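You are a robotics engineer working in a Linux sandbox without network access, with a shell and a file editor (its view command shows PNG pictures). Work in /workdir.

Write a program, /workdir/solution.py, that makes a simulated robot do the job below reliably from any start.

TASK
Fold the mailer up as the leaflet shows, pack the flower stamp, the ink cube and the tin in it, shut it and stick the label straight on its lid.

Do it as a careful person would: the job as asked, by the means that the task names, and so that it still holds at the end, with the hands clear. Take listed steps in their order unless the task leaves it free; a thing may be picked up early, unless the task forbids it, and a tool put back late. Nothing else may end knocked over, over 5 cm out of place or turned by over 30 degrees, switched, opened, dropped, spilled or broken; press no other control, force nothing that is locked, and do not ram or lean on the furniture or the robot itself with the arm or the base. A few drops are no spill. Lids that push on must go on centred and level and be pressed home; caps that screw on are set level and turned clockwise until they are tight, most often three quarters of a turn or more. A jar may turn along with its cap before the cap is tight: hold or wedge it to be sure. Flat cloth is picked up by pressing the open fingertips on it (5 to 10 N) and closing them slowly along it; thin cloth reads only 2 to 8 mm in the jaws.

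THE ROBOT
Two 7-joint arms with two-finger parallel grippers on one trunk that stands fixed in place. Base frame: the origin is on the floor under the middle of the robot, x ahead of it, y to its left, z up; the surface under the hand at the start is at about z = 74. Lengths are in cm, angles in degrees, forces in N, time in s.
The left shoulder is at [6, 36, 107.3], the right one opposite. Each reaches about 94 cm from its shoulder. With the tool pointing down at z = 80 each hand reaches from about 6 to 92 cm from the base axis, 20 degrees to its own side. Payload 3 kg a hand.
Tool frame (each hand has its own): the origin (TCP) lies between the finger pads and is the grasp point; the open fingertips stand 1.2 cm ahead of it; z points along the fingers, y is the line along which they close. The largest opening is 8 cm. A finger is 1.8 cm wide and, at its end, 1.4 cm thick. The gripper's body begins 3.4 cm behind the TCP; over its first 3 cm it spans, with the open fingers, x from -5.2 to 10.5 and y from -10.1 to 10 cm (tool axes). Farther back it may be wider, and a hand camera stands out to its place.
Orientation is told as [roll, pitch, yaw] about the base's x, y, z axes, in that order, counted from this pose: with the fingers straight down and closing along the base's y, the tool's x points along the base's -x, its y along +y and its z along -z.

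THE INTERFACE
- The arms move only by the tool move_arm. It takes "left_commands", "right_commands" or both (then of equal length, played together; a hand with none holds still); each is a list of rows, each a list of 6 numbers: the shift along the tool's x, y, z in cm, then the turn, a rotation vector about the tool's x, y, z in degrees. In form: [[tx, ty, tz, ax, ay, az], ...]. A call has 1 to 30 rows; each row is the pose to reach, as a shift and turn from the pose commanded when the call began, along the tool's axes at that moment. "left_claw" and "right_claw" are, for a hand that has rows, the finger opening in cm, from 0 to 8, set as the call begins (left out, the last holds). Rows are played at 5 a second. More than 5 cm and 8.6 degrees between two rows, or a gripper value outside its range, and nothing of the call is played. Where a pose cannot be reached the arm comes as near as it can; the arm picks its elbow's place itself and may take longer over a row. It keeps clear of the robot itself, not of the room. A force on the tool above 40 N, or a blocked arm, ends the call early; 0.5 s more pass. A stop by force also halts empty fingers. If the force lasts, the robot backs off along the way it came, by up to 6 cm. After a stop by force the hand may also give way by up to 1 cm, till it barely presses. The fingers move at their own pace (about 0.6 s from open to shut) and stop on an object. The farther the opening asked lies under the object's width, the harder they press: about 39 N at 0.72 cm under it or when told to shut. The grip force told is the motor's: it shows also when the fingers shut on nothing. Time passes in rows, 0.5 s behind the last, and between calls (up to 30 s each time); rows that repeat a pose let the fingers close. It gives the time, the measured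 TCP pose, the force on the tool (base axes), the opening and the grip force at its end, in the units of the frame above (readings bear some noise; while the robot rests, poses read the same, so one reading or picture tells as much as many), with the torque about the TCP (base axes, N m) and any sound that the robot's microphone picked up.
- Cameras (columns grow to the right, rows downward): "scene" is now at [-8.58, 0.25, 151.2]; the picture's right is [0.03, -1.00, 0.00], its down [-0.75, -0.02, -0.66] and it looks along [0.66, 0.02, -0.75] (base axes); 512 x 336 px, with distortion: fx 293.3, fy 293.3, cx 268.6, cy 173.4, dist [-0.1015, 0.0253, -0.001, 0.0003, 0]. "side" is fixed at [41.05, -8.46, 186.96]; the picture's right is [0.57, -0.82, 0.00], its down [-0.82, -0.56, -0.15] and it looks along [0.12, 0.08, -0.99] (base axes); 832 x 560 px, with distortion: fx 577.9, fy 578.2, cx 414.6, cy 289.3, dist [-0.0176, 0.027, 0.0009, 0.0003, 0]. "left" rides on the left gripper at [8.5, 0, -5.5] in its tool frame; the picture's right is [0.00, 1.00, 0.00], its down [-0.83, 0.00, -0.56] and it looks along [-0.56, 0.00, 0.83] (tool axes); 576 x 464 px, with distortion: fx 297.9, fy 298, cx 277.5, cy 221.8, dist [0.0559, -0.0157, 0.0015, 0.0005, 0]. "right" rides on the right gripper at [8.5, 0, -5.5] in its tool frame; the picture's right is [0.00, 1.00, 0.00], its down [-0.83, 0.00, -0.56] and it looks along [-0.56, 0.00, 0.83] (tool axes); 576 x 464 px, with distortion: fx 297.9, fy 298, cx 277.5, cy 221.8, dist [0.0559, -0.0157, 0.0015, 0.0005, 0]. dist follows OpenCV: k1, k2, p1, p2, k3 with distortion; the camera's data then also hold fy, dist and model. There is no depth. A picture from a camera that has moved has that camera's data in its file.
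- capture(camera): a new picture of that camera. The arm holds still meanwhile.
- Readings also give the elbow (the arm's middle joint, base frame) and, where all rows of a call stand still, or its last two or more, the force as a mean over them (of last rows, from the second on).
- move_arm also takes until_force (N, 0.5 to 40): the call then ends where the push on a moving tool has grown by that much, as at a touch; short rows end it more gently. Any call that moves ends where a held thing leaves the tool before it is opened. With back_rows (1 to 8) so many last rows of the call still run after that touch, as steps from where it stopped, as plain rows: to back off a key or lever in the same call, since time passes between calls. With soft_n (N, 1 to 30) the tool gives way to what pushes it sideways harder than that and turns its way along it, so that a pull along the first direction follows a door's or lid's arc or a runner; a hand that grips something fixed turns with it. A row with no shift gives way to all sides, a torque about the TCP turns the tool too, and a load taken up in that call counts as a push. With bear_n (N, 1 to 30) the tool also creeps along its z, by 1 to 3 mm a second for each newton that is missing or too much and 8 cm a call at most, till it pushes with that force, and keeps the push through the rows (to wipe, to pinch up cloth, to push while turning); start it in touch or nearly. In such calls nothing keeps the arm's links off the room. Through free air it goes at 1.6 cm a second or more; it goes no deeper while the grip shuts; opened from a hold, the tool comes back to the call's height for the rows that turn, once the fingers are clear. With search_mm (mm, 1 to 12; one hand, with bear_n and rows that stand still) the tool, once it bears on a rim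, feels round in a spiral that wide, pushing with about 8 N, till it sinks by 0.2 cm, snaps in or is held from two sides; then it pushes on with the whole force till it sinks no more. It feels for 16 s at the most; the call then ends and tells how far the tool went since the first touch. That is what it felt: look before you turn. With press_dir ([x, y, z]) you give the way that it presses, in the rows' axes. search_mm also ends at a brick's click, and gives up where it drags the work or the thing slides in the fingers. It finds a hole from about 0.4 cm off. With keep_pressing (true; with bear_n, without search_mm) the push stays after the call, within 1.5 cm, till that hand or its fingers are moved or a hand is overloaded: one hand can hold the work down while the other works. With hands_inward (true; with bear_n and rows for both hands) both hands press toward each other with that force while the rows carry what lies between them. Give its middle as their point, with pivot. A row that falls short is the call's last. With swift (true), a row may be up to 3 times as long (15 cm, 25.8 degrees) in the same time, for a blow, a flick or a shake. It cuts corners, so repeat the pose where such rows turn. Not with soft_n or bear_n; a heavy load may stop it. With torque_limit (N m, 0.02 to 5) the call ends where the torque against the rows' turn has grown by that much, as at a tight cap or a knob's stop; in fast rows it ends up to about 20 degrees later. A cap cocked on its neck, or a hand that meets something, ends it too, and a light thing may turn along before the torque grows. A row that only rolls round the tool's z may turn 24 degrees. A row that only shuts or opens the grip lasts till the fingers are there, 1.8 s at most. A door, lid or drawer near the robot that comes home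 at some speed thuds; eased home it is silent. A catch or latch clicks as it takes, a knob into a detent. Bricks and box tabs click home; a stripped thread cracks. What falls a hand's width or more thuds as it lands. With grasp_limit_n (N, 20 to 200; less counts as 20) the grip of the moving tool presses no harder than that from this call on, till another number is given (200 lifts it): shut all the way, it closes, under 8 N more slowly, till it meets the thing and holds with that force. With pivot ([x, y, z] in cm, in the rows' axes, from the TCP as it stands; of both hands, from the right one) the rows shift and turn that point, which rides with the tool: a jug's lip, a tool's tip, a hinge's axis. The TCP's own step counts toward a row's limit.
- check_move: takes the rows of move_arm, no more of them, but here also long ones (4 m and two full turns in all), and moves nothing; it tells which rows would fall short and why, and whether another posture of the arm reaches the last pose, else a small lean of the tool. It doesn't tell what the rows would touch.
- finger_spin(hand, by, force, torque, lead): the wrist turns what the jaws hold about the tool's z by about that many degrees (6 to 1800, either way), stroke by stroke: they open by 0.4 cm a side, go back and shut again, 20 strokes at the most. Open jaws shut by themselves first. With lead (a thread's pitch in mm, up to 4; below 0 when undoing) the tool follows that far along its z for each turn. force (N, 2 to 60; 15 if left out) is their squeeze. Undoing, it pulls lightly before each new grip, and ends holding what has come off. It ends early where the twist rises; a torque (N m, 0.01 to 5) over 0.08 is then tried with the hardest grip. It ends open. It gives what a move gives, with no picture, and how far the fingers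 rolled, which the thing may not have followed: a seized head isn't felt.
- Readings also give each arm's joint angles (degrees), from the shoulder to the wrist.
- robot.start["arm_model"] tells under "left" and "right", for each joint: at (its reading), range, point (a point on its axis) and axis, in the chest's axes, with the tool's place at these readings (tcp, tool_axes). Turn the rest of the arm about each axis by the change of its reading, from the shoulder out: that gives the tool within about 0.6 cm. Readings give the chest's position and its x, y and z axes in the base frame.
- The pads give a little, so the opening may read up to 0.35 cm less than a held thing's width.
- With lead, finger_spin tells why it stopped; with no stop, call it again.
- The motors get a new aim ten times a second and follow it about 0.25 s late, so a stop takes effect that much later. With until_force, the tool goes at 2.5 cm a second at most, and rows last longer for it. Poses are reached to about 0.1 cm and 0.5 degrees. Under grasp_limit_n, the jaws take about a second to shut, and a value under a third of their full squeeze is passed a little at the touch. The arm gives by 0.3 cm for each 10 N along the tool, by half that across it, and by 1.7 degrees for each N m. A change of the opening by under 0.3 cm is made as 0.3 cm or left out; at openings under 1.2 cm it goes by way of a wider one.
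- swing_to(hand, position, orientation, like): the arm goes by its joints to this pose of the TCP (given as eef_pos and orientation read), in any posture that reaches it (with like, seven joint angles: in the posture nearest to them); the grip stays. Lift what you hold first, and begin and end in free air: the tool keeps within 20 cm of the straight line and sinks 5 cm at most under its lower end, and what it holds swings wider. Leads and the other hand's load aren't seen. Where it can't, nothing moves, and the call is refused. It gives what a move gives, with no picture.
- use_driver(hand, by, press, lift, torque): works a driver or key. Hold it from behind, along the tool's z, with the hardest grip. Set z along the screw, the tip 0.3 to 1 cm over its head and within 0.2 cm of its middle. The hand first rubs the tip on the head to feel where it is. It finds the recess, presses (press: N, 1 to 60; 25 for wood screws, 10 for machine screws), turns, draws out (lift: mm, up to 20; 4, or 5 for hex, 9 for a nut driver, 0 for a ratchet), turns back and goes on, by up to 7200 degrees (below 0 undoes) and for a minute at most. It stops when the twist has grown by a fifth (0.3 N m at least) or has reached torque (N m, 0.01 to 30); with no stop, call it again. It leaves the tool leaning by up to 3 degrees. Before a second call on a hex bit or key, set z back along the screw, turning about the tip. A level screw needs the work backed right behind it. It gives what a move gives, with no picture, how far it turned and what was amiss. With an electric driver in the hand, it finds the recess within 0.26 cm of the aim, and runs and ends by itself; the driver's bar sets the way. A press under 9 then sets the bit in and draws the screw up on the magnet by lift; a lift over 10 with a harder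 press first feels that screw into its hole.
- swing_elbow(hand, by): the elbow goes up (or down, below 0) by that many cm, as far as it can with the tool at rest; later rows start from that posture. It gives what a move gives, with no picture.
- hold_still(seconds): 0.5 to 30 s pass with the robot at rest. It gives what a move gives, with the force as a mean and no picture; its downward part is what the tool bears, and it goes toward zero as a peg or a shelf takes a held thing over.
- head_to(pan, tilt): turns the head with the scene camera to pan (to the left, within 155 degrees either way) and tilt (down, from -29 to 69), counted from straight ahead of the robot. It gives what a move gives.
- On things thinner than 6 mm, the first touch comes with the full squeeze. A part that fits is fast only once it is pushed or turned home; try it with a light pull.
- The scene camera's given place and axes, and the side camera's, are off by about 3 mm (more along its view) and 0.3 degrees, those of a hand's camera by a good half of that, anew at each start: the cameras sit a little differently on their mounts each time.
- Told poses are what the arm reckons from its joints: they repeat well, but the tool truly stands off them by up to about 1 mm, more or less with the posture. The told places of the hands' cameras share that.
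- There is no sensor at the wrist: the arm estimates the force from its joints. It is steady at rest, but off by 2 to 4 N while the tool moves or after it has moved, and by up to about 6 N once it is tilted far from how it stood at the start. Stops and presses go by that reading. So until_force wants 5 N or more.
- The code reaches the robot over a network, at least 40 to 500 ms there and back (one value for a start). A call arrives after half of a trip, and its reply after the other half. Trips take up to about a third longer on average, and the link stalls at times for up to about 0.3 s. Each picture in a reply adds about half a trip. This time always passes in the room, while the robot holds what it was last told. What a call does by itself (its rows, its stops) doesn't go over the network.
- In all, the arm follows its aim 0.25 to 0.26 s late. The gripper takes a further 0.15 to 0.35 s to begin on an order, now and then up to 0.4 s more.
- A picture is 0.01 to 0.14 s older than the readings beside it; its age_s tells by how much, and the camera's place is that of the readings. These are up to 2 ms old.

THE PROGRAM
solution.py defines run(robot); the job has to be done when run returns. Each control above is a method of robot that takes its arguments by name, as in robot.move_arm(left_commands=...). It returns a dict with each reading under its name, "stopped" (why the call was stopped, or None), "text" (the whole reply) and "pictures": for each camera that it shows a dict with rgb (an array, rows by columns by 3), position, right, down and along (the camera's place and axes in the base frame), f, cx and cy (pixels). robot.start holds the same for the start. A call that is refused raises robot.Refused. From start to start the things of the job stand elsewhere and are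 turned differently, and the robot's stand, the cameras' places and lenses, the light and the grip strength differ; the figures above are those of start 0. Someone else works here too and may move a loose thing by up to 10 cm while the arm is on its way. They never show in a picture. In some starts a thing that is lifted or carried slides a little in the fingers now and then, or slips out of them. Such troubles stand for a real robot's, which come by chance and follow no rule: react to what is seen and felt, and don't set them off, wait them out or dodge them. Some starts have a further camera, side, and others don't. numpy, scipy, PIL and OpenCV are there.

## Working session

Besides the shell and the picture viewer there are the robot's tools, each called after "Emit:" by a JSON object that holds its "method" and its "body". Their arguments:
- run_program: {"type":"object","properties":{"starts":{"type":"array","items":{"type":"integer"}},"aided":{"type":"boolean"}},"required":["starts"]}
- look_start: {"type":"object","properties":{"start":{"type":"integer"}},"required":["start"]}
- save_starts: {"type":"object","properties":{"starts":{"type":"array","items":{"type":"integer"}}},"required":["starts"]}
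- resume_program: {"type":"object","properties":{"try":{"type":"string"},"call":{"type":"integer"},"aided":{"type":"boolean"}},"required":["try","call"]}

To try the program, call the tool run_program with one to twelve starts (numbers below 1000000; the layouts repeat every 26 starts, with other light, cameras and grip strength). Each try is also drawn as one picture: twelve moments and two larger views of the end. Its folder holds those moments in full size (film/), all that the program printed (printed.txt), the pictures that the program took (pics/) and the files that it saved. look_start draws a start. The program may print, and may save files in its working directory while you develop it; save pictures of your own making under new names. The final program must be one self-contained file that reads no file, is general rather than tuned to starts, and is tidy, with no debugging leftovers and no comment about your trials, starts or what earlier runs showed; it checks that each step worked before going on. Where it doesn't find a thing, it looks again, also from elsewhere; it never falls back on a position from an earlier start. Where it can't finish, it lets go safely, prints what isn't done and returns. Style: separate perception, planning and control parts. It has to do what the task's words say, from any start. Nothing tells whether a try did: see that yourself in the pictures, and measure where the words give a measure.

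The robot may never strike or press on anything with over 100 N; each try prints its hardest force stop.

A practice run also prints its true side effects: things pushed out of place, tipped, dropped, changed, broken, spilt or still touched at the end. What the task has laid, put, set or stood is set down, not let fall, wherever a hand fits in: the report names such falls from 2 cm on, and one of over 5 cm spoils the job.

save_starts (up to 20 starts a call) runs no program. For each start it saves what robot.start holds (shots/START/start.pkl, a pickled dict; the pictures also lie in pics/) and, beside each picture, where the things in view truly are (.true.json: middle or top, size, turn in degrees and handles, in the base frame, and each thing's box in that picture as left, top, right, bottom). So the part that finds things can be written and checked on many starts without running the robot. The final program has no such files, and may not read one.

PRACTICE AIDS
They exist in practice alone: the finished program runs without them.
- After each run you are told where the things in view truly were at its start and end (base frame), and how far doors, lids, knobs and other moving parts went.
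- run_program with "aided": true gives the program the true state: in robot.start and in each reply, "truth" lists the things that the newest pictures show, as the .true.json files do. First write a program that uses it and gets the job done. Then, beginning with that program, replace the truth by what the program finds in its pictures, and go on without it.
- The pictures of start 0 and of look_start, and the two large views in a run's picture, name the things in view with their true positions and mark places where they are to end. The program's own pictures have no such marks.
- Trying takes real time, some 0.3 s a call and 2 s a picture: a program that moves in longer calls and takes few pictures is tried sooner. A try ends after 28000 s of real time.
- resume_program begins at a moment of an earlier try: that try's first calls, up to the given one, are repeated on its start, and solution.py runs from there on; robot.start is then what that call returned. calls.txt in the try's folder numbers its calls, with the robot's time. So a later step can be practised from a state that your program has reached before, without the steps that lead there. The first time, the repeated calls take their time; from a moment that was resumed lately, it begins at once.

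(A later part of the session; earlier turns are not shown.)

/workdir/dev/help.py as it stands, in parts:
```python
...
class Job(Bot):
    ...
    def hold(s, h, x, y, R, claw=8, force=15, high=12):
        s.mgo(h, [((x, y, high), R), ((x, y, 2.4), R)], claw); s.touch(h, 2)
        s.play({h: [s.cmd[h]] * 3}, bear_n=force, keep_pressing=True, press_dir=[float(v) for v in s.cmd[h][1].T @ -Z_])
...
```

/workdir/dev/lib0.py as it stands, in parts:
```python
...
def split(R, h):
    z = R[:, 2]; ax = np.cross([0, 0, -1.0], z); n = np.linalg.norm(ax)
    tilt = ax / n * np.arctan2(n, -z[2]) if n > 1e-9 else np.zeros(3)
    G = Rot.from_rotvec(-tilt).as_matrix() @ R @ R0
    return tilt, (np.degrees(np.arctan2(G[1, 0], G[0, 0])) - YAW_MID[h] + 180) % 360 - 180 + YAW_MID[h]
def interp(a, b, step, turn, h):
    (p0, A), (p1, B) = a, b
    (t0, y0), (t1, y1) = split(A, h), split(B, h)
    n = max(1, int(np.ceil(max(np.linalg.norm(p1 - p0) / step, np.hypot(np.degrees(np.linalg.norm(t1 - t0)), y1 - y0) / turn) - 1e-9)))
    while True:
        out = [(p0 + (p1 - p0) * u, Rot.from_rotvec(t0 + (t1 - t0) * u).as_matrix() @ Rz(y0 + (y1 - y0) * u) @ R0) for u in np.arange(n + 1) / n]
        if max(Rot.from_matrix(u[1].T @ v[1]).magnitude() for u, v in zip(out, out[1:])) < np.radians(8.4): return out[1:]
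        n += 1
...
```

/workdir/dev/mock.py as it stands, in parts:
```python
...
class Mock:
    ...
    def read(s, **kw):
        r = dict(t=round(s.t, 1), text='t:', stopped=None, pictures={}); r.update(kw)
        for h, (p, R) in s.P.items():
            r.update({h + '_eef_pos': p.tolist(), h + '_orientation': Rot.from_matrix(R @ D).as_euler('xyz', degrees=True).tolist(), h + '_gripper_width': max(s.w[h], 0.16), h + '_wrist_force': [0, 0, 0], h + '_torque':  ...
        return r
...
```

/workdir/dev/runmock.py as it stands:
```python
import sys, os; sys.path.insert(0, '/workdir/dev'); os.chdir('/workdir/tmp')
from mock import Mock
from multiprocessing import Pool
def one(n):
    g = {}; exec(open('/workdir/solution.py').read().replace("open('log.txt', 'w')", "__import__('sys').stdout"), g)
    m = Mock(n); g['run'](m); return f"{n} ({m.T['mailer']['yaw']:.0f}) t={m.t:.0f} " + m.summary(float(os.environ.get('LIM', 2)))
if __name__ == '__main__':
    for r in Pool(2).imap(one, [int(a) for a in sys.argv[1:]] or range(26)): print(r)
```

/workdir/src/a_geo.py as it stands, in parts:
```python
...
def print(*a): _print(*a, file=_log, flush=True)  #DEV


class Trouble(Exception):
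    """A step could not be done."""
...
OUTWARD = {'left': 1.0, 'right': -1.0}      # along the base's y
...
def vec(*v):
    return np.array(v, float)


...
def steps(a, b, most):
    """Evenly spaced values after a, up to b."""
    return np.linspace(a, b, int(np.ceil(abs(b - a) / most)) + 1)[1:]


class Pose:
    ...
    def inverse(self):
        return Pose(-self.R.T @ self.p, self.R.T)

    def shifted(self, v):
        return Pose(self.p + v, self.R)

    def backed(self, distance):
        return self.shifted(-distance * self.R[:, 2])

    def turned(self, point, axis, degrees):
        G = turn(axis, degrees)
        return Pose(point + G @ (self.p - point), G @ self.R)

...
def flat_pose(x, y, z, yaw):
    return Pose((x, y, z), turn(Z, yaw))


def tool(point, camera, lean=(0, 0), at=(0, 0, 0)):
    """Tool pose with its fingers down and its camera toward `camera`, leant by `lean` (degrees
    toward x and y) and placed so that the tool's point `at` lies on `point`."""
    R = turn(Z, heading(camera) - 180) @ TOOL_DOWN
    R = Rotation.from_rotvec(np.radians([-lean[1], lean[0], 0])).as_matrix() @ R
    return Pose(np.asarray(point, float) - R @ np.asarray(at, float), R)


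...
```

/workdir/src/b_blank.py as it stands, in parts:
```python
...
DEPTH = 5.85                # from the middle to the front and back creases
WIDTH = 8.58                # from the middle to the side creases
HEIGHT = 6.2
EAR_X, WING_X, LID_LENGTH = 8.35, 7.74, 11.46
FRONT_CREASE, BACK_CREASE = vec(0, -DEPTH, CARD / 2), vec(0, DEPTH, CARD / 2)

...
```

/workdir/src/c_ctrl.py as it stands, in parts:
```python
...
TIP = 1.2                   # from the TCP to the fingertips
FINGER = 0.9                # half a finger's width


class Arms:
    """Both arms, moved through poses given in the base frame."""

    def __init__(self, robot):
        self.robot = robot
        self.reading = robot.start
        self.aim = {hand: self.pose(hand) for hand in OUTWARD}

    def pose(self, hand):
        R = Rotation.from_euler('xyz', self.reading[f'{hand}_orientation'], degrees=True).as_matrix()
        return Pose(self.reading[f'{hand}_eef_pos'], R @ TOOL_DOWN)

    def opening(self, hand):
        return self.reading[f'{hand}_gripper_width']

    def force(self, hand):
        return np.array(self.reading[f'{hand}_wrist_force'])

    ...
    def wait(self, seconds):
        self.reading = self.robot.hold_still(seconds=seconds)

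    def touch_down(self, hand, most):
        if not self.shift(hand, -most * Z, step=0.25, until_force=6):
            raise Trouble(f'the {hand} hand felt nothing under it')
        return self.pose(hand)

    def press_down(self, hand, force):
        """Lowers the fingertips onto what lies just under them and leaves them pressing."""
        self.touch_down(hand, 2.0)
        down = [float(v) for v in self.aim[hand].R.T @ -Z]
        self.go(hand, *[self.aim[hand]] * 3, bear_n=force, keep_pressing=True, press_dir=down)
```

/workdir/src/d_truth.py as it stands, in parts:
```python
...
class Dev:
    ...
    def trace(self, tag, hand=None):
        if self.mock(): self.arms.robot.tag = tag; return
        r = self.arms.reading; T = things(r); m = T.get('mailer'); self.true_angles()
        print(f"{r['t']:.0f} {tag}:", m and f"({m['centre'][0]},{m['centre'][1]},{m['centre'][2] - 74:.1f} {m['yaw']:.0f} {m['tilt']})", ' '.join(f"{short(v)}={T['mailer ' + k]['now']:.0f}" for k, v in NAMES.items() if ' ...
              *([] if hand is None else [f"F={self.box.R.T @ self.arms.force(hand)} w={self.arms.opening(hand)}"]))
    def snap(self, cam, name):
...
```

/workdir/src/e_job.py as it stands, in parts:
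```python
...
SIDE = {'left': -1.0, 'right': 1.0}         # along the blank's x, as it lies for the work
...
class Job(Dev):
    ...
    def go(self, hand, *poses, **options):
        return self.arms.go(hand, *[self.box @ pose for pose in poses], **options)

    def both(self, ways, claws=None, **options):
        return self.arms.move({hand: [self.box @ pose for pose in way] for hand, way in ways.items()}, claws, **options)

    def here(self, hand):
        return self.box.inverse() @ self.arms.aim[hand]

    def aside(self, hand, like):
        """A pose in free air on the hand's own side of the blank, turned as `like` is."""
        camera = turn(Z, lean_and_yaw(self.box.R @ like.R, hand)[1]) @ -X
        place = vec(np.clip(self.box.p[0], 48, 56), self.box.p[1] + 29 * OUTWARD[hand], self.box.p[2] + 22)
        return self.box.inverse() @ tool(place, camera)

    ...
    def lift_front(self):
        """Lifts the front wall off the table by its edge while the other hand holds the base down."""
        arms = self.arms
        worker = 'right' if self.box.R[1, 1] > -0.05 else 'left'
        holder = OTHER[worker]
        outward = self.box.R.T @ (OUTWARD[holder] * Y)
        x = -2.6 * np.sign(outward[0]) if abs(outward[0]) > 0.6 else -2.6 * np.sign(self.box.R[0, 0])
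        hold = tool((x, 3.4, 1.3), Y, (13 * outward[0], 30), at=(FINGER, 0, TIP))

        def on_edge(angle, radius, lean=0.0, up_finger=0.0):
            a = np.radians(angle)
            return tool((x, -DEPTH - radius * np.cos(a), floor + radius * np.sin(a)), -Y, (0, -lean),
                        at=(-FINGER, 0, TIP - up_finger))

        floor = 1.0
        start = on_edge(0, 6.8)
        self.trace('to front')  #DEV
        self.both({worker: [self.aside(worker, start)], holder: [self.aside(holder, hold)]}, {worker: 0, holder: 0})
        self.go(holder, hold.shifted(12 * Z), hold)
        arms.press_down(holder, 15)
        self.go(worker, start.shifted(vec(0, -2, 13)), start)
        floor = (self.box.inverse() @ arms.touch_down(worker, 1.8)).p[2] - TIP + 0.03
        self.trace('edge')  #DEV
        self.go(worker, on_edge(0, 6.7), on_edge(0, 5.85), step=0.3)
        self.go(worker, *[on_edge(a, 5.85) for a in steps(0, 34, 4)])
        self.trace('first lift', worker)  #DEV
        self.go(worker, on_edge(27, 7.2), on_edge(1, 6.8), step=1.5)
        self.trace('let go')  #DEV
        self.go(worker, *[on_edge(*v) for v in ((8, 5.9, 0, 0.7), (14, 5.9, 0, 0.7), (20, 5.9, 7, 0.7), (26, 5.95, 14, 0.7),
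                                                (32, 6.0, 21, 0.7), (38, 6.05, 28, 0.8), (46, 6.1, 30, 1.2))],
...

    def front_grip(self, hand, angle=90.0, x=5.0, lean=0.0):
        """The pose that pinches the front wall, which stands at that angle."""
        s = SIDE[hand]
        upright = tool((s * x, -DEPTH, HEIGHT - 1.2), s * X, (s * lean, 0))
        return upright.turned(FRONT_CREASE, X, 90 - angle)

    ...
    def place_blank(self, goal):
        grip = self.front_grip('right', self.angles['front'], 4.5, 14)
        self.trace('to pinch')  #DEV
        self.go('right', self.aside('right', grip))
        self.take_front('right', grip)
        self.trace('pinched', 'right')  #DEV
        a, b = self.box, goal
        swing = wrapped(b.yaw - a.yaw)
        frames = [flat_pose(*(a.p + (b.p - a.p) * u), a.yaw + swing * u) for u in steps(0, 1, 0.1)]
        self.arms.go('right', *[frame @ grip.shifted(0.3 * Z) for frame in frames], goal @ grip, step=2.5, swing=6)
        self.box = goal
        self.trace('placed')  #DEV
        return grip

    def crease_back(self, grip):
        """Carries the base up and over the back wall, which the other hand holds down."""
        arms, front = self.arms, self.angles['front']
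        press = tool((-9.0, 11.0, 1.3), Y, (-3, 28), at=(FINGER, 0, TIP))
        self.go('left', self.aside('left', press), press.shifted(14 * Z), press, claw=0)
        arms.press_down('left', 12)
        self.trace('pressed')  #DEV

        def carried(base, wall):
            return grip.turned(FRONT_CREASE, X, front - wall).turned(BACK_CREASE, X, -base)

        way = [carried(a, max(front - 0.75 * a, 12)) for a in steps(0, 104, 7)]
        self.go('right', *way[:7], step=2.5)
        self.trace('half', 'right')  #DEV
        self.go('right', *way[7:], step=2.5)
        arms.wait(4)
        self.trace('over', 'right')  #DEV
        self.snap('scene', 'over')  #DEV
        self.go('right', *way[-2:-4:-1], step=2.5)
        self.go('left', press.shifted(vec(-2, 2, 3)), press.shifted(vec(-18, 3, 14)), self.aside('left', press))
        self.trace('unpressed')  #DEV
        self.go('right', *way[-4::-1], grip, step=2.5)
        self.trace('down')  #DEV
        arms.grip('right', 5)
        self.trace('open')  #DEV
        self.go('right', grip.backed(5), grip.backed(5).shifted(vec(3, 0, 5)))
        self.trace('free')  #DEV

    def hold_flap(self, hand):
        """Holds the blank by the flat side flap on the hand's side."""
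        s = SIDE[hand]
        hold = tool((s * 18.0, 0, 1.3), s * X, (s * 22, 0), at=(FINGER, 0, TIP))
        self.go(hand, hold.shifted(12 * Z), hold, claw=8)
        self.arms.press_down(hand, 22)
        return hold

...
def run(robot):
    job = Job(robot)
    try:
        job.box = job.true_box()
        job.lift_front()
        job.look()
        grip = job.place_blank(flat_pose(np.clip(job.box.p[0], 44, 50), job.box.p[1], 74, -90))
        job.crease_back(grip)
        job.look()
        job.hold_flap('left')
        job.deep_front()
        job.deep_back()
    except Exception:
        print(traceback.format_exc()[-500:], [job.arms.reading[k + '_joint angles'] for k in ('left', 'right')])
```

```bash
cd /workdir && grep -h -i "stopped\|40 N" runs/01[1-6]*/log.txt runs/00*/log.txt 2>/dev/null | cut -c1-220 | sort | uniq -c | sort -rn | head -20; cat runs/018_start25/printed.txt | head; ls runs/018_start25; cat dev/e5.py | head -20
```

```text
      2    >> ['stopped in row 3 (left hand): the force on the tool passed its limit at 40 N (the readings are from after the stop); the commanded pose is now the measured one']
      1    >> ['the left forearm leant on something, up to 15 N', 'stopped in row 1 (left hand): the arm was blocked (forearm on the other arm); the commanded pose is now the measured one']
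      1    >> ['stopped in row 7 (right hand): the force on the tool changed by as much as was asked; the commanded pose now l']
      1    >> ['stopped in row 5 (right hand): the force on the tool passed its limit at 40 N (the readings are from after the stop); the commanded pose is now the measured one']
      1    >> ['stopped in row 5 (left hand): the force on the tool passed its limit at 42 N (the readings are from after the stop); the commanded pose is now the measured one']
      1    >> ['stopped in row 4 (left hand): the force on the tool passed its limit at 48 N (the readings are from after the stop); the commanded pose is now the measured one']
      1    >> ['stopped in row 3 (left hand): the force on the tool passed its limit at 71 N (the readings are from after the stop); the commanded pose is now the measured one']
      1    >> ['stopped in row 3 (left hand): the force on the tool passed its limit at 53 N (the readings are from after the stop); the commanded pose is now the measured one']
      1    >> ['stopped in row 3 (left hand): the force on the tool passed its limit at 51 N (the readings are from after the stop); the commanded pose is now the measured one']
      1    >> ['stopped in row 3 (left hand): the force on the tool passed its limit at 48 N (the readings are from after the stop); the commanded pose is now the measured one']
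      1    >> ['stopped in row 3 (left hand): the force on the tool passed its limit at 43 N (the readings are from after the stop); the commanded pose is now the measured one']
      1    >> ['stopped in row 2 (left hand): the force on the tool passed its limit at 49 N (the readings are from after the stop); the commanded pose is now the measured one']
      1    >> ['stopped in row 14 (left hand): the force on the tool passed its limit at 40 N (the readings are from after the stop); the commanded pose is now the measured one']
calls.txt
film
film.png
log.txt
pics
printed.txt
solution.py
@guarded
def run(robot):
    b = Job(robot); b.fix()
    RW = down(-Y_)
    out = b.M.T @ unit([0.3, 1, 0]); RH = down(out, 28)
    b.play({'right': b.line('right', [b.W(b.M.T @ [0, -25, 25], RW)]), 'left': b.line('left', [b.W(b.M.T @ [0, 20, 25], RH)])}, {'left': 0, 'right': 0})
    b.hold('left', *(np.array([2.6, 3.5]) - out[:2] * 0.2), RH, claw=0, high=15)
    b.mgo('right', [((4, -15, 15), RW), ((2.6, -13.6, 2.2), RW)], 0)
    z = b.touch('right') - 1.2; print('z', z)
    def arc(a, r, lean, s=0, dz=0.03):
        a = np.radians(a); return tipped((2.6, -5.85 - r * np.cos(a), z + dz + r * np.sin(a)), down(-Y_, lean), (-0.9, 0, 1.2 - s))
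    b.mgo('right', [arc(0, 6.7, 0)]); b.mgo('right', [arc(0, 5.85, 0)], step=0.3); ft(b, 'right', 'pre'); st(b)
    b.mgo('right', [arc(a, 5.85, 0) for a in np.arange(4, 33, 4)]); st(b, 'lift32')
    b.mgo('right', [arc(25, 7.2, 0), arc(1, 6.8, 0)], step=1.5); st(b, 'rel')
    b.mgo('right', [arc(8, 5.9, 0, 0.7), arc(14, 5.9, 0, 0.7), arc(20, 5.9, 7, 0.7), arc(26, 5.95, 14, 0.7), arc(32, 6.0, 21, 0.7), arc(38, 6.05, 28, 0.8), arc(46, 6.1, 30, 1.2), arc(60, 6.1, 30, 1.6)], step=1); st(b, 'second')
    cur = 60
    for a1 in (60, 75, 90, 105, 120, 135, 150):
        if a1 == 135: b.by('left', [0, 10, 12])
        lean = lambda a: np.interp(a, [60, 120], [30, 5 if a1 > 120 else 25])
        b.mgo('right', [arc(a, 4.5, lean(a)) for a in list(np.arange(cur, a1, 8)) + [a1]], step=1); st(b, f'at{a1}'); ft(b, 'right')
```

```bash
cd /workdir && python3 - <<'E'
s=open('src/c_ctrl.py').read()
s=s.replace("step=0.25, until_force=6","step=0.1, until_force=6")
s=s.replace("self.touch_down(hand, 2.0)","self.touch_down(hand, 0.9)")
s=s.replace('''class Arms:''','''def standing(pose, opening, height):
    """The pose, raised or lowered till the lowest corner of its fingertips is at that height."""
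    corners = [(x, y, TIP) for x in (-FINGER, FINGER) for y in (-opening / 2 - THICK, opening / 2 + THICK)]
    return pose.shifted((height - (pose @ corners)[:, 2].min()) * Z)


class Arms:''')
s=s.replace("FINGER = 0.9                # half a finger's width\n","FINGER = 0.9                # half a finger's width\nTHICK = 1.4                 # a finger's thickness at its end\n")
open('src/c_ctrl.py','w').write(s)
s=open('src/e_job.py').read()
s=s.replace("hold = tool((x, 3.4, 1.3), Y, (13 * outward[0], 30), at=(FINGER, 0, TIP))","hold = standing(tool((x, 3.4, 0), Y, (13 * outward[0], 30), at=(FINGER, 0, TIP)), 0, 0.5)")
s=s.replace("floor = 1.0\n","floor = 0.35\n").replace("arms.touch_down(worker, 1.8)","arms.touch_down(worker, 0.8)")
s=s.replace("press = tool((-9.0, 11.0, 1.3), Y, (-3, 28), at=(FINGER, 0, TIP))","press = standing(tool((-9.0, 11.0, 0), Y, (-3, 28), at=(FINGER, 0, TIP)), 0, 0.55)")
s=s.replace("hold = tool((s * 18.0, 0, 1.3), s * X, (s * 22, 0), at=(FINGER, 0, TIP))","hold = standing(tool((s * 18.0, 0, 0), s * X, (s * 22, 0), at=(FINGER, 0, TIP)), 8, 0.55)")
s=s.replace("self.go(holder, hold.shifted(12 * Z), hold)","self.go(holder, hold.shifted(12 * Z), hold.shifted(Z), hold)")
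s=s.replace("start.shifted(vec(0, -2, 13)), start)","start.shifted(vec(0, -2, 13)), start.shifted(Z), start)")
s=s.replace("press.shifted(14 * Z), press, claw=0","press.shifted(14 * Z), press.shifted(Z), press, claw=0")
s=s.replace("hold.shifted(12 * Z), hold, claw=8","hold.shifted(12 * Z), hold.shifted(Z), hold, claw=8")
s=s.replace("print(traceback.format_exc()[-500:],","print([l for l in traceback.format_exc().split('\\n') if 'line' in l or 'Error' in l or 'Trouble' in l],")
open('src/e_job.py','w').write(s)
E
./build; OMP_NUM_THREADS=1 python3 dev/runmock.py 25
```

```text
25 (-84) t=115 free:l.board 0.1
```

Emit:
{"method": "run_program", "body": {"starts": [25], "aided": true}}

```text
start 25: the program ran to its end; ended at 44 s after 15 calls; force stops 0; side effects: none; picture: runs/019_start25/film.png
truly, at the start (base frame, cm): mailer middle [50.1, -3.6, 74.1], turned -84.0 degrees; flower stamp middle [59.6, 36.7, 75.8], turned -58.0 degrees; mailer inside top [50.5, -3.5, 74.2], turned -84.0 degrees; ink cube middle [52.3, 32.8, 75.8], turned -68.0 degrees; tin middle [44.9, 29.0, 75.7], turned -62.0 degrees; label middle [55.3, -38.5, 81.5], turned -76.0 degrees; mailer right back ear middle [60.1, -13.5, 74.1], turned to 0.0 degrees (shut 90.0, open 0.0); mailer right lid wing middle [69.0, -11.6, 74.1], turned to 0.0 degrees (shut 90.0, open 0.0); label feeder middle [59.5, -37.5, 77.7], turned -76.0 degrees; mailer right inner wall middle [52.1, -21.8, 74.1], turned to 0.0 degrees (shut 90.0, open 0.0); mailer right wall top middle [51.8, -18.5, 74.1], turned to 0.0 degrees (shut 90.0, open 0.0); mailer right outer wall middle [51.4, -15.2, 74.1], turned to -0.0 degrees (shut 90.0, open 0.0); mailer back wall middle [59.0, -2.6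, 74.1], turned to -0.0 degrees (shut 90.0, open 0.0); mailer lid middle [67.8, -1.6, 74.1], turned to -0.0 degrees (shut 90.0, open 0.0); project board middle [52.3, 32.8, 74.4], turned -62.0 degrees; mailer left inner wall middle [48.1, 14.6, 74.1], turned to 0.0 degrees (shut 90.0, open 0.0)
truly, at the end (base frame, cm): mailer middle [50.5, -3.5, 74.1], turned -83.0 degrees; flower stamp middle [59.6, 36.7, 75.8], turned -58.0 degrees; mailer inside top [50.9, -3.5, 74.2], turned -83.0 degrees; ink cube middle [52.3, 32.8, 75.8], turned -68.0 degrees; tin middle [44.9, 29.0, 75.7], turned -62.0 degrees; label middle [55.3, -38.5, 81.5], turned -76.0 degrees; mailer right front ear middle [43.1, -15.5, 74.2], turned to 0.0 degrees (shut 90.0, open 0.0); mailer right wall top middle [52.4, -18.4, 74.1], turned to 0.0 degrees (shut 90.0, open 0.0); mailer right inner wall middle [52.8, -21.7, 74.1], turned to 0.0 degrees (shut 90.0, open 0.0); mailer right outer wall middle [51.9, -15.1, 74.1], turned to 0.0 degrees (shut 90.0, open 0.0); mailer front wall middle [41.6, -4.6, 74.2], turned to 2.4 degrees (shut 90.0, open 0.0); project board middle [52.3, 32.8, 74.4], turned -62.0 degrees; mailer left inner wall middle [48.2, 14.6, 74.1], turned to -0.0 degrees (shut 90.0, open 0.0); mailer right back ear middle [60.6, -13.3, 74.1], turned to 0.1 degrees (shut 90.0, open 0.0); mailer left wall top middle [48.6, 11.4, 74.1], turned to -0.0 degrees (shut 90.0, open 0.0); mailer left outer wall middle [49.0, 8.1, 74.1], turned to 0.1 degrees (shut 90.0, open 0.0)
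truly, parts that move: mailer right back ear turns from 90 (shut) to 0 (open) degrees: 0 at the start, 0 to 0.1 on the way, 0.1 at the end; mailer right lid wing turns from 90 (shut) to 0 (open) degrees: 0 at the start, 0 to 0 on the way, 0 at the end; mailer right inner wall turns from 90 (shut) to 0 (open) degrees: 0 at the start, 0 to 0 on the way, 0 at the end; mailer right wall top turns from 90 (shut) to 0 (open) degrees: 0 at the start, 0 to 0 on the way, 0 at the end; mailer right outer wall turns from 90 (shut) to 0 (open) degrees: -0 at the start, -0 to -0 on the way, 0 at the end; mailer back wall turns from 90 (shut) to 0 (open) degrees: -0 at the start, -0 to -0 on the way, 0 at the end; mailer lid turns from 90 (shut) to 0 (open) degrees: -0 at the start, -0 to -0 on the way, -0 at the end; mailer left inner wall turns from 90 (shut) to 0 (open) degrees: 0 at the start, 0 to 0 on the way, -0 at the end
```

```bash
cd /workdir && ./L 1 400
```

```text
/workdir/runs/019_start25 03:06:23
0 to front: (50.1,-3.6,0.1 -84 0) 
17 edge: (50.1,-3.6,0.1 -84 0) 
21 first lift: (50.3,-3.6,0.1 -83 0)  F=[-1.43  0.75 -2.2 ] w=0.0
22 let go: (50.3,-3.6,0.1 -83 0) 
30 front over: (50.6,-3.6,0.1 -83 0) F=2 F=[-2.02 -0.99 -1.  ] w=0.0
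38 front up: (50.5,-3.5,0.1 -83 0) 
38 to pinch: (50.5,-3.5,0.1 -83 0) 
   >> 43.5 ['right hand out of reach, approached as far as the arm can: row 8 (row 8: joint 5 at its end (1 is at the shoulder); short by 2.0 cm and 5.0 degrees)']
['  File "solution.py", line 472, in run', '  File "solution.py", line 381, in place_blank', '  File "solution.py", line 373, in take_front', '  File "solution.py", line 309, in go', '  File "solution.py", line 242, in go', '  File "solution.py", line 218, in move', '  File "solution.py", line 238, in _play', "    raise Trouble('a move was cut short')", '<run_path>.Trouble: a move was cut short'] 
```

```bash
cd /workdir && head -12 runs/014_start20/log.txt | cut -c1-220; head -9 runs/013_start5/log.txt | cut -c1-220; head -8 runs/012_start6/log.txt | cut -c1-220
```

```text
   >> ['touch']
   >> ['touch']
z 0.050000000000000044
   pre r p=[  2.71 -12.88   1.28] F=[-2.57 -6.37  0.5 ] T=[-0.23 -0.26 -0.05] w=0.0 g=24.5 t=15.3
  : ([44.3, -1.1, 74.1], -27.0, 0) 
  lift32: ([44.3, -1.0, 74.1], -27.0, 0) F=29
  rel: ([44.4, -1.0, 74.1], -27.0, 0) F=8.2
  second: ([44.4, -1.0, 74.1], -27.0, 0) F=59
  at60: ([44.4, -1.0, 74.1], -27.0, 0) F=59
    r p=[ 2.59 -9.53  4.6 ] F=[-3.86 -1.44  0.  ] T=[-0.06 -0.25 -0.34] w=0.0 g=23.6 t=22.3
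  rel: ([44.4, -1.0, 74.1], -27.0, 0) F=33
  at75: ([44.4, -1.0, 74.1], -27.0, 0) F=74
   >> ['touch']
   hold l p=[2.7  2.79 1.67] F=[-5.75  1.34 16.  ] T=[ 0.46 -0.04 -0.12] w=0.0 g=30.1 t=14.3
   >> ['touch']
z 0.03999999999999493
   pre r p=[  2.61 -12.9    1.27] F=[ 0.95 -8.09 -0.5 ] T=[-0.13 -0.01  0.07] w=0.0 g=30.7 t=18.4
  : ([54.8, -21.5, 74.1], -13.0, 0) F=-0.0 B=0.0 lid=-0.0 Lo=0.0 Lfe=0.0 Lbe=0.0 Ro=0.0 Rt=-0.0 Rfe=0.0 Rbe=0.0
  lift32: ([54.9, -21.5, 74.1], -13.0, 0) F=31 B=0.0 lid=-0.0 Lo=0.0 Lfe=0.0 Lbe=0.0 Ro=0.0 Rt=-0.0 Rfe=0.0 Rbe=0.0
   >> ['stopped in row 5 (right hand): the force on the tool passed its limit at 40 N (the readings are from after the stop); the commanded pose is now the measured one']
  rel: ([54.9, -21.5, 74.1], -13.0, 0) F=9.1 B=0.0 lid=0.0 Lo=0.0 Lfe=0.0 Lbe=0.0 Ro=0.0 Rt=-0.0 Rfe=0.0 Rbe=0.0
SHORT left [52.58 -0.75 76.4 ] [51.72  9.64 93.93]
   >> ['left hand out of reach, approached as far as the arm can: row 17 (row 17: the arm would meet the other arm; short by 0.6 cm and 2.0 degrees)']
   hold l p=[-9.36  1.97 16.31] F=[ 1.62 -0.87  0.5 ] T=[ 0.11  0.16 -0.02] w=8.01 g=0.2 t=11.8
z -0.5900000000000005
   pre r p=[  2.57 -12.59   0.66] F=[ 0.52 -1.09  0.2 ] T=[ 0.18 -0.06  0.04] w=0.0 g=19.5 t=15.9
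  : ([50.0, 0.4, 74.1], -91.0, 0) F=-0.0 B=0.0 Lo=0.0 Lt=-0.0 Li=-0.0 Lfe=-0.0 Lbe=0.0 Ro=-0.0 Rt=0.0 Rfe=0.0
  lift16: ([50.0, 0.4, 74.1], -91.0, 0) F=0.0 B=0.0 Lo=-0.0 Lt=0.0 Li=0.0 Lfe=-0.0 Lbe=0.0 Ro=-0.0 Rt=0.0 Rfe=0.0
    r p=[  2.62 -12.42   2.22] F=[ 0.51 -0.69 -0.2 ] T=[ 0.22 -0.19  0.04] w=0.0 g=19.7 t=17.3
```

View /workdir/runs/019_start25/film.png

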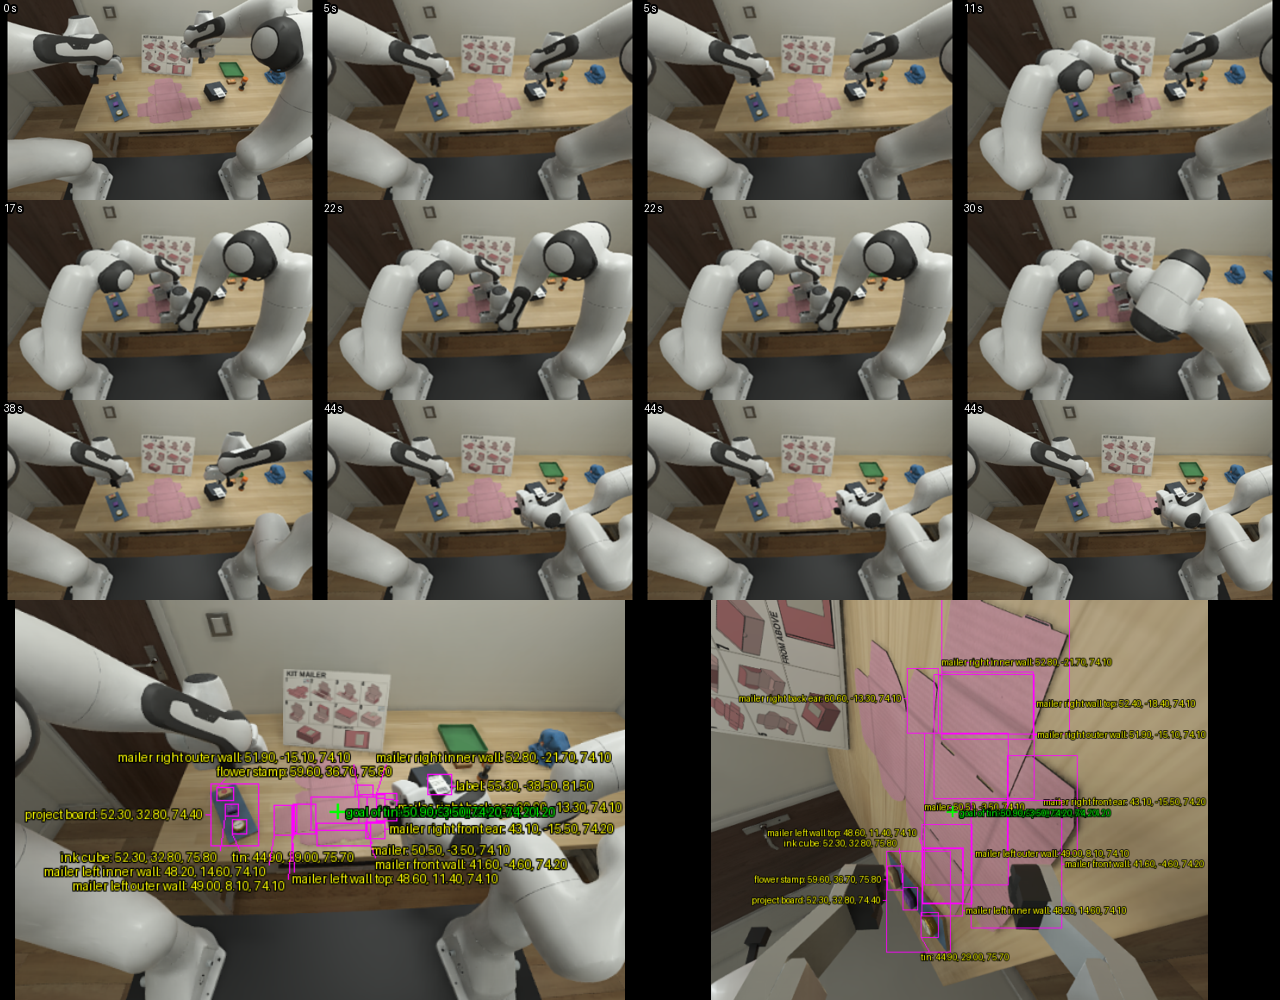

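```bash
cd /workdir && python3 - <<'E'
s=open('src/e_job.py').read()
a=s.index("        def on_edge"); b=s.index("    def front_grip")
s=s[:a]+'''        def on_edge(angle, radius, up_finger=0.0):
            a = np.radians(angle)
            return tool((x, crease - radius * np.cos(a), floor + radius * np.sin(a) - up_finger), -Y, at=(-FINGER, 0, TIP))

        floor, crease = 0.35, -DEPTH
        start = on_edge(0, FRONT + 0.6)
        self.trace('to front')  #DEV
        self.both({worker: [self.aside(worker, start)], holder: [self.aside(holder, hold)]}, {worker: 0, holder: 0})
        self.go(holder, hold.shifted(12 * Z), hold.shifted(Z), hold)
        arms.press_down(holder, 25)
        self.trace('held', holder)  #DEV
        self.go(worker, start.shifted(vec(0, -2, 13)), start.shifted(Z), start)
        floor = (self.box.inverse() @ arms.touch_down(worker, 0.8)).p[2] - TIP + 0.03
        self.trace('floor', worker)  #DEV
        self.go(worker, on_edge(0, FRONT + 0.6))
        if not self.go(worker, on_edge(0, FRONT - 0.8), step=0.1, until_force=6):
            raise Trouble("the front wall's edge was not felt")
        self.trace('edge', worker)  #DEV
        self.trace('edge', holder)  #DEV
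        crease = self.here(worker).p[1] + FINGER + FRONT
        self.go(worker, on_edge(0, FRONT - 0.25))
        self.trace('preload', worker)  #DEV
        self.go(worker, *[on_edge(a, FRONT - 0.25) for a in steps(0, 20, 4)])
        self.trace('20', worker)  #DEV
        self.go(worker, *[on_edge(a, FRONT - 0.25, np.interp(a, [20, 60], [0, 0.3])) for a in steps(20, 40, 4)])
        self.trace('40', worker)  #DEV
        self.go(worker, *[on_edge(a, FRONT - 0.25, np.interp(a, [20, 60], [0, 0.3])) for a in steps(40, 60, 4)])
        self.trace('60', worker)  #DEV
        self.go(worker, *[on_edge(a, np.interp(a, [60, 90], [FRONT - 0.5, 4.8])) for a in steps(60, 122, 8)])
        arms.wait(3)
        self.trace('front over', worker)  #DEV
        self.go(worker, *[on_edge(a, 4.8) for a in (105, 90)], on_edge(90, 4.8).shifted(-5 * Y),
                start.shifted(vec(0, 0, 14)), self.aside(worker, start), step=3)
        self.go(holder, hold.shifted(12 * Z), self.aside(holder, hold))
        self.trace('front up')  #DEV
        self.angles['front'] = 68

'''+s[b:]
s=s.replace("        grip = job.place_blank(","        assert job.angles['front'] > 50\n        grip = job.place_blank(")
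open('src/e_job.py','w').write(s)
s=open('src/b_blank.py').read()
s=s.replace("HEIGHT = 6.2\n","HEIGHT = 6.2\nFRONT = 6.12                # the front wall's height\n")
open('src/b_blank.py','w').write(s)
s=open('src/d_truth.py').read()
s=s.replace('''[f"F={self.box.R.T @ self.arms.force(hand)} w={self.arms.opening(hand)}"]''','''[f"| {hand[0]} p={(self.box.inverse() @ self.arms.pose(hand)).p} F={(self.box.R.T @ self.arms.force(hand)).round(1)} w={self.arms.opening(hand)} q={np.array(r[hand + '_joint angles']).astype(int)}"]''')
open('src/d_truth.py','w').write(s)
E
./build; OMP_NUM_THREADS=1 python3 dev/runmock.py 25 23
```

```text
25 (-84) t=117 60:arms -3.0; 60:hands 1.1; front over:arms -1.7; free:l.board 0.1
23 (-90) t=118 60:arms -2.5; 60:hands 1.1; front over:arms -1.1; to pinch:r.reach 1.0; to pinch:r.j4 1.4; to pinch:r.j6 0.0; pinched:r.reach 1.1; pinched:r.j6 0.0; pressed:r.reach -1.5; pressed:r.j6 0.0; half:r.reach -57.7; half:r.j6 0.0; half:arms 1.5; over:r.reach -51.3; over:r.j6 0.0; over:arms 1.5; unpressed:r.reach -31.8; unpressed:r.j6 0.0; down:r.reach 1.1; down:r.j6 0.0; open:r.j6 0.0; free:l.board 0.0; to deep back:r.feeder 1.6; back done:r.feeder 1.6
```

Emit:
{"method": "run_program", "body": {"starts": [25], "aided": true}}

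```text
start 25: the program ran to its end; ended at 28 s after 13 calls; force stops 0; side effects: kit box is still touched; kit box front is still touched; picture: runs/020_start25/film.png
truly, at the start (base frame, cm): mailer middle [50.1, -3.6, 74.1], turned -84.0 degrees; flower stamp middle [59.6, 36.7, 75.8], turned -58.0 degrees; mailer inside top [50.5, -3.5, 74.2], turned -84.0 degrees; ink cube middle [52.3, 32.8, 75.8], turned -68.0 degrees; tin middle [44.9, 29.0, 75.7], turned -62.0 degrees; label middle [55.3, -38.5, 81.5], turned -76.0 degrees; mailer right back ear middle [60.1, -13.5, 74.1], turned to 0.0 degrees (shut 90.0, open 0.0); mailer right lid wing middle [69.0, -11.6, 74.1], turned to 0.0 degrees (shut 90.0, open 0.0); label feeder middle [59.5, -37.5, 77.7], turned -76.0 degrees; mailer right inner wall middle [52.1, -21.8, 74.1], turned to 0.0 degrees (shut 90.0, open 0.0); mailer right wall top middle [51.8, -18.5, 74.1], turned to 0.0 degrees (shut 90.0, open 0.0); mailer right outer wall middle [51.4, -15.2, 74.1], turned to -0.0 degrees (shut 90.0, open 0.0); mailer back wall middle [59.0, -2.6, 74.1], turned to -0.0 degrees (shut 90.0, open 0.0); mailer lid middle [67.8, -1.6, 74.1], turned to -0.0 degrees (shut 90.0, open 0.0); project board middle [52.3, 32.8, 74.4], turned -62.0 degrees; mailer left inner wall middle [48.1, 14.6, 74.1], turned to 0.0 degrees (shut 90.0, open 0.0)
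truly, at the end (base frame, cm): mailer middle [50.1, -3.6, 74.1], turned -84.0 degrees; flower stamp middle [59.6, 36.7, 75.8], turned -58.0 degrees; mailer inside top [50.5, -3.6, 74.2], turned -84.0 degrees; ink cube middle [52.3, 32.8, 75.8], turned -68.0 degrees; tin middle [44.9, 29.0, 75.7], turned -62.0 degrees; label middle [55.3, -38.5, 81.5], turned -76.0 degrees; mailer front wall middle [44.3, -4.2, 77.2], turned to 90.3 degrees (shut 90.0, open 0.0); mailer back wall middle [59.0, -2.6, 74.1], turned to -0.0 degrees (shut 90.0, open 0.0); mailer right front ear middle [45.5, -15.1, 77.0], turned to 0.0 degrees (shut 90.0, open 0.0); mailer right outer wall middle [51.4, -15.2, 74.1], turned to 0.0 degrees (shut 90.0, open 0.0); mailer right back ear middle [60.1, -13.5, 74.1], turned to 0.0 degrees (shut 90.0, open 0.0); mailer right wall top middle [51.8, -18.5, 74.1], turned to -0.0 degrees (shut 90.0, open 0.0); mailer left front ear middle [43.1, 6.6, 77.0], turned to 0.0 degrees (shut 90.0, open 0.0); mailer left outer wall middle [48.9, 8.0, 74.1], turned to 0.0 degrees (shut 90.0, open 0.0); mailer left back ear middle [57.7, 8.2, 74.1], turned to 0.0 degrees (shut 90.0, open 0.0); mailer lid middle [67.8, -1.6, 74.1], turned to -0.0 degrees (shut 90.0, open 0.0)
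truly, parts that move: mailer right back ear turns from 90 (shut) to 0 (open) degrees: 0 at the start, 0 to 0 on the way, 0 at the end; mailer right lid wing turns from 90 (shut) to 0 (open) degrees: 0 at the start, 0 to 0 on the way, 0 at the end; mailer right inner wall turns from 90 (shut) to 0 (open) degrees: 0 at the start, 0 to 0 on the way, -0 at the end; mailer right wall top turns from 90 (shut) to 0 (open) degrees: 0 at the start, 0 to 0 on the way, -0 at the end; mailer right outer wall turns from 90 (shut) to 0 (open) degrees: -0 at the start, -0 to -0 on the way, 0 at the end; mailer back wall turns from 90 (shut) to 0 (open) degrees: -0 at the start, -0 to -0 on the way, -0 at the end; mailer lid turns from 90 (shut) to 0 (open) degrees: -0 at the start, -0 to -0 on the way, -0 at the end; mailer left inner wall turns from 90 (shut) to 0 (open) degrees: 0 at the start, 0 to 0 on the way, 0 at the end
```

```bash
cd /workdir && ./L 1 400
```

```text
/workdir/runs/020_start25 03:09:18
0 to front: (50.1,-3.6,0.1 -84 0) 
12 held: (50.1,-3.6,0.1 -84 0)  | l p=[2.32 3.26 1.75] F=[-5.5 -6.4 24.9] w=0.0 q=[  33   49    0   91   33   59 -161]
17 floor: (50.1,-3.6,0.1 -84 0)  | r p=[  2.63 -13.6    1.25] F=[ 0.1  1.2 -0.8] w=0.0 q=[ 28  24   8 148 -24   8  55]
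20 edge: (50.1,-3.6,0.1 -84 0)  | r p=[  2.63 -12.92   1.27] F=[-1.8 -0.8 -1.7] w=0.0 q=[ 28  24   8 147 -24   9  54]
20 edge: (50.1,-3.6,0.1 -84 0)  | l p=[2.32 3.26 1.75] F=[-5.5 -6.7 25.1] w=0.0 q=[  33   49    0   91   33   59 -161]
21 preload: (50.1,-3.6,0.1 -84 0)  | r p=[  2.63 -12.89   1.27] F=[-0.  -6.7 -0.1] w=0.0 q=[ 27  24   9 147 -24   9  54]
23 20: (50.1,-3.6,0.1 -84 0) F=17 | r p=[  2.59 -12.57   3.18] F=[-2.4 -3.8 -1.2] w=0.0 q=[ 25  21  12 148 -21  12  51]
24 40: (50.1,-3.6,0.1 -84 0) F=36 | r p=[  2.59 -11.67   4.96] F=[  0.3 -12.8   6.4] w=0.0 q=[ 22  18  15 147 -18  15  48]
26 60: (50.1,-3.6,0.1 -84 0) F=57 | r p=[ 2.58 -9.98  6.54] F=[ 0.1 -9.9 13.6] w=0.0 q=[ 19  17  17 145 -16  18  45]
   >> 27.5 ['right hand out of reach, approached as far as the arm can: row 5 (row 5: the arm would meet the other arm; short by 0.9 cm and 0.0 degrees)']
['  File "solution.py", line 478, in run', '  File "solution.py", line 365, in lift_front', '  File "solution.py", line 310, in go', '  File "solution.py", line 243, in go', '  File "solution.py", line 219, in move', '  File "solution.py", line 239, in _play', "    raise Trouble('a move was cut short')", '<run_path>.Trouble: a move was cut short'] [[33.7, 49.9, 0.8, 91.0, 32.9, 59.6, -161.7], [18.
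```

```bash
cd /workdir && python3 - <<'E'
s=open('src/e_job.py').read()
a=s.index("        outward = self.box.R.T"); b=s.index("    def front_grip")
s=s[:a]+'''        outward = (self.box.R.T @ (OUTWARD[worker] * Y))[0]
        x = 5.0 * np.sign(outward) if abs(outward) > 0.5 else -3.0 * np.sign(self.box.R[0, 0])
        hold = standing(tool((x - 4.5 * outward, 3.4, 0), Y, (-14 * outward, 30), at=(FINGER, 0, TIP)), 0, 0.5)

        def on_edge(angle, radius, up_finger=0.0):
            a = np.radians(angle)
            lean = outward * np.interp(angle, [24, 80], [0, 16])
            pose = tool((x, crease - radius * np.cos(a), floor + radius * np.sin(a) - up_finger), -Y, (lean, 0),
                        at=(-FINGER, 0, TIP))
            return pose.shifted(-THICK * abs(np.sin(np.radians(lean))) * Z)

        floor, crease = 0.35, -DEPTH
        start = on_edge(0, FRONT + 0.6)
        self.trace('to front')  #DEV
        self.both({worker: [self.aside(worker, start)], holder: [self.aside(holder, hold)]}, {worker: 0, holder: 0})
        self.go(holder, hold.shifted(12 * Z), hold.shifted(Z), hold)
        arms.press_down(holder, 27)
        self.go(worker, start.shifted(vec(0, -2, 13)), start.shifted(Z), start)
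        floor = (self.box.inverse() @ arms.touch_down(worker, 0.8)).p[2] - TIP + 0.03
        self.go(worker, on_edge(0, FRONT + 0.6))
        if not self.go(worker, on_edge(0, FRONT - 0.8), step=0.1, until_force=6):
            raise Trouble("the front wall's edge was not felt")
        self.trace('edge', worker)  #DEV
        crease = self.here(worker).p[1] + FINGER + FRONT

        def lifted(angle):
            return on_edge(angle, FRONT - np.interp(angle, [0, 20, 40, 70, 100], [0.25, 0.25, 0.12, 0.2, 1.0]))

        self.go(worker, lifted(0), lifted(0), lifted(0), *[lifted(a) for a in steps(0, 40, 4)])
        self.trace('40', worker)  #DEV
        self.go(worker, *[lifted(a) for a in steps(40, 72, 4)])
        self.trace('72', worker)  #DEV
        self.go(worker, *[lifted(a) for a in steps(72, 104, 8)])
        arms.wait(3)
        self.trace('front over', worker)  #DEV
        self.go(worker, lifted(104).shifted(-7 * Y), start.shifted(vec(0, -1, 14)), self.aside(worker, start), step=3)
        self.go(holder, hold.shifted(12 * Z), self.aside(holder, hold))
        self.trace('front up')  #DEV
        self.angles['front'] = 60

'''+s[b:]
a=s.index("    def front_grip"); b=s.index("        a, b = self.box, goal")
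s=s[:a]+'''    def front_grip(self, hand, x=5.0, lean=0.0):
        """The pose that pinches the front wall and holds it upright."""
        s = SIDE[hand]
        return tool((s * x, -DEPTH, HEIGHT - 1.2), s * X, (s * lean, 0))

    def take_front(self, hand, grip):
        """Closes the jaws round the front wall where it leans, which draws the blank under the hand."""
        ahead = -4.6 / np.tan(np.radians(self.angles['front'])) * Y
        self.go(hand, grip.shifted(ahead).backed(9), grip.shifted(ahead).backed(4), claw=6)
        self.go(hand, grip.shifted(ahead), step=2)
        self.arms.grip(hand, 0)
        self.box = self.box @ Pose(ahead)

    def place_blank(self, goal):
        grip = self.front_grip('right', 4.5, 14)
        self.trace('to pinch')  #DEV
        self.go('right', self.aside('right', grip))
        self.take_front('right', grip)
        self.trace('pinched', 'right')  #DEV
'''+s[b:]
s=s.replace("arms, front = self.arms, self.angles['front']\n","arms = self.arms\n").replace("grip.turned(FRONT_CREASE, X, front - wall)","grip.turned(FRONT_CREASE, X, 90 - wall)").replace("max(front - 0.75 * a, 12)","90 - 0.75 * a")
open('src/e_job.py','w').write(s)
E
./build; time OMP_NUM_THREADS=1 python3 dev/runmock.py | sed 's/free:l.board [-0-9.]*;\?//' | cut -c1-330
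```

```text
0 (-125) t=117 half:arms 1.8; over:arms 1.8;  back done:r.feeder 1.8
1 (-19) t=115 to front:r.feeder 1.8; 72:arms 0.2; to pinch:r.feeder 0.3; pinched:r.feeder 0.5; to deep back:r.feeder 1.6; back done:r.feeder 1.6
2 (-80) t=114 to front:l.table 2.0; half:arms 1.1; over:arms 1.1; 
3 (-177) t=116 40:arms 1.3; 72:arms -1.7; front over:arms 0.5; placed:l.board 1.2; 
4 (-95) t=120 to front:r.table 2.0;  to deep back:r.feeder 1.8; back done:r.feeder 1.8
5 (-13) t=115 40:arms 2.0; 72:arms -0.4; front over:arms 1.2; to deep front:r.reach -0.1; to deep front:r.j4 0.0; deep front:r.reach -0.3; deep front:r.j4 0.0; to deep back:r.reach 1.7; to deep back:r.j4 0.0; to deep back:r.feeder 1.6; back done:r.feeder 1.8
6 (-91) t=115 to front:l.table 2.0; half:arms 1.5; over:arms 1.5; to deep back:r.feeder 1.6; back done:r.feeder 1.6
7 (-105) t=119 half:arms 1.6; over:arms 1.6; 
8 (-72) t=114 
9 (-64) t=114 half:arms 0.6; over:arms 0.6; 
10 (-77) t=114 half:arms 0.9; over:arms 0.9; 
11 (-127) t=117 72:arms 1.9; placed:l.board 1.4;  to deep front:r.j4 0.7
12 (138) t=119 to front:arms 1.7; edge:arms 0.9; 40:arms 1.2; 72:arms 0.6; front over:arms 1.2; to pinch:arms 1.5; placed:l.board 0.7; half:arms 1.1; over:arms 1.1; 
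13 (-105) t=119 to front:l.reach 1.7; to front:l.j4 0.0; 72:arms 1.5; front over:l.j4 0.4; half:arms 0.0; over:arms 0.0; 
14 (-59) t=114  to deep back:r.j4 2.0
15 (-69) t=114 to deep back:r.feeder 1.9; back done:r.feeder 1.8
16 (-102) t=120 to front:l.j4 0.0; to front:r.table 2.0; front over:l.j4 0.4; half:arms 0.6; over:arms 0.6; 
17 (-147) t=118 to front:l.board 2.0; edge:l.board 2.0; 72:arms -0.2; front over:arms 1.6; placed:l.board 1.3; half:arms 0.0; over:arms 0.0;  to deep back:r.reach -4.5; behind:r.reach 0.9; deep back:r.reach 1.9
18 (-96) t=120 to front:r.table 2.0; half:arms 0.9; over:arms 0.9; 
19 (-81) t=115 to front:l.table 2.0; 
20 (-26) t=115 40:arms 1.7; 72:arms -1.2; front over:arms 1.0; half:arms 1.8; over:arms 1.8;  to deep back:r.feeder 1.8
21 (-116) t=119  to deep back:r.feeder 1.8; back done:r.feeder 1.8
22 (-118) t=117 to front:l.board 2.0; edge:l.board 2.0; placed:l.board 0.7; half:arms 1.7; over:arms 1.7; 
23 (-90) t=116 to front:l.table 2.0; half:arms 1.4; over:arms 1.4;  to deep back:r.feeder 1.6; back done:r.feeder 1.6
24 (-32) t=115 to front:r.feeder 0.3; edge:r.feeder 1.5; 72:arms -0.4; front over:arms 1.4;  to deep front:r.j4 1.6; deep front:r.j4 1.4; to deep back:r.j4 1.7; to deep back:r.feeder 1.8; back done:r.feeder 1.8
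25 (-84) t=115 to front:l.table 2.0; 
real	0m25.570s
user	0m49.776s
sys	0m0.214s
```

```bash
cd /workdir && python3 - <<'E'
s=open('src/e_job.py').read()
s=s.replace("outward = (self.box.R.T @ (OUTWARD[worker] * Y))[0]","outward, ahead, _ = self.box.R.T @ (OUTWARD[worker] * Y)")
s=s.replace('''            lean = outward * np.interp(angle, [24, 80], [0, 16])
''','''            lean = np.interp(angle, [24, 80], [0, 17]) * vec(outward, min(1.3 * ahead, 0))
''').replace("-Y, (lean, 0),","-Y, lean,").replace("np.radians(lean))) * Z)","np.radians(lean[0]))) * Z)")
s=s.replace("self.front_grip('right', 4.5, 14)","self.front_grip('right', 5.0, 18)")
s=s.replace("flat_pose(np.clip(job.box.p[0], 44, 50), job.box.p[1], 74, -90)","flat_pose(np.clip(job.box.p[0], 44, 50), np.clip(job.box.p[1], -10, 8), 74, -90)")
open('src/e_job.py','w').write(s)
E
./build; time LIM=1.2 OMP_NUM_THREADS=1 python3 dev/runmock.py 1 3 5 12 13 17 20 24 25| sed 's/free:l.board [-0-9.]*;\?//' | cut -c1-330
```

```text
1 (-19) t=115 72:arms 1.2; to pinch:r.feeder 0.2; pinched:r.feeder 0.1
3 (-177) t=116 
5 (-13) t=115 placed:l.board 1.1; 
12 (138) t=119 edge:arms 0.3; 40:arms -0.8; 72:arms -2.7; front over:arms -1.3; to pinch:arms 1.0; placed:l.board 0.7; 
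13 (-105) t=119 to front:l.j4 0.0; 72:arms 0.2; front over:l.j4 0.2; 
17 (-147) t=117 
20 (-26) t=115 
24 (-32) t=115 to front:r.feeder 0.3; 72:arms 1.1; front over:r.feeder 0.6; 
25 (-84) t=115 
real	0m11.381s
user	0m20.328s
sys	0m0.098s
```

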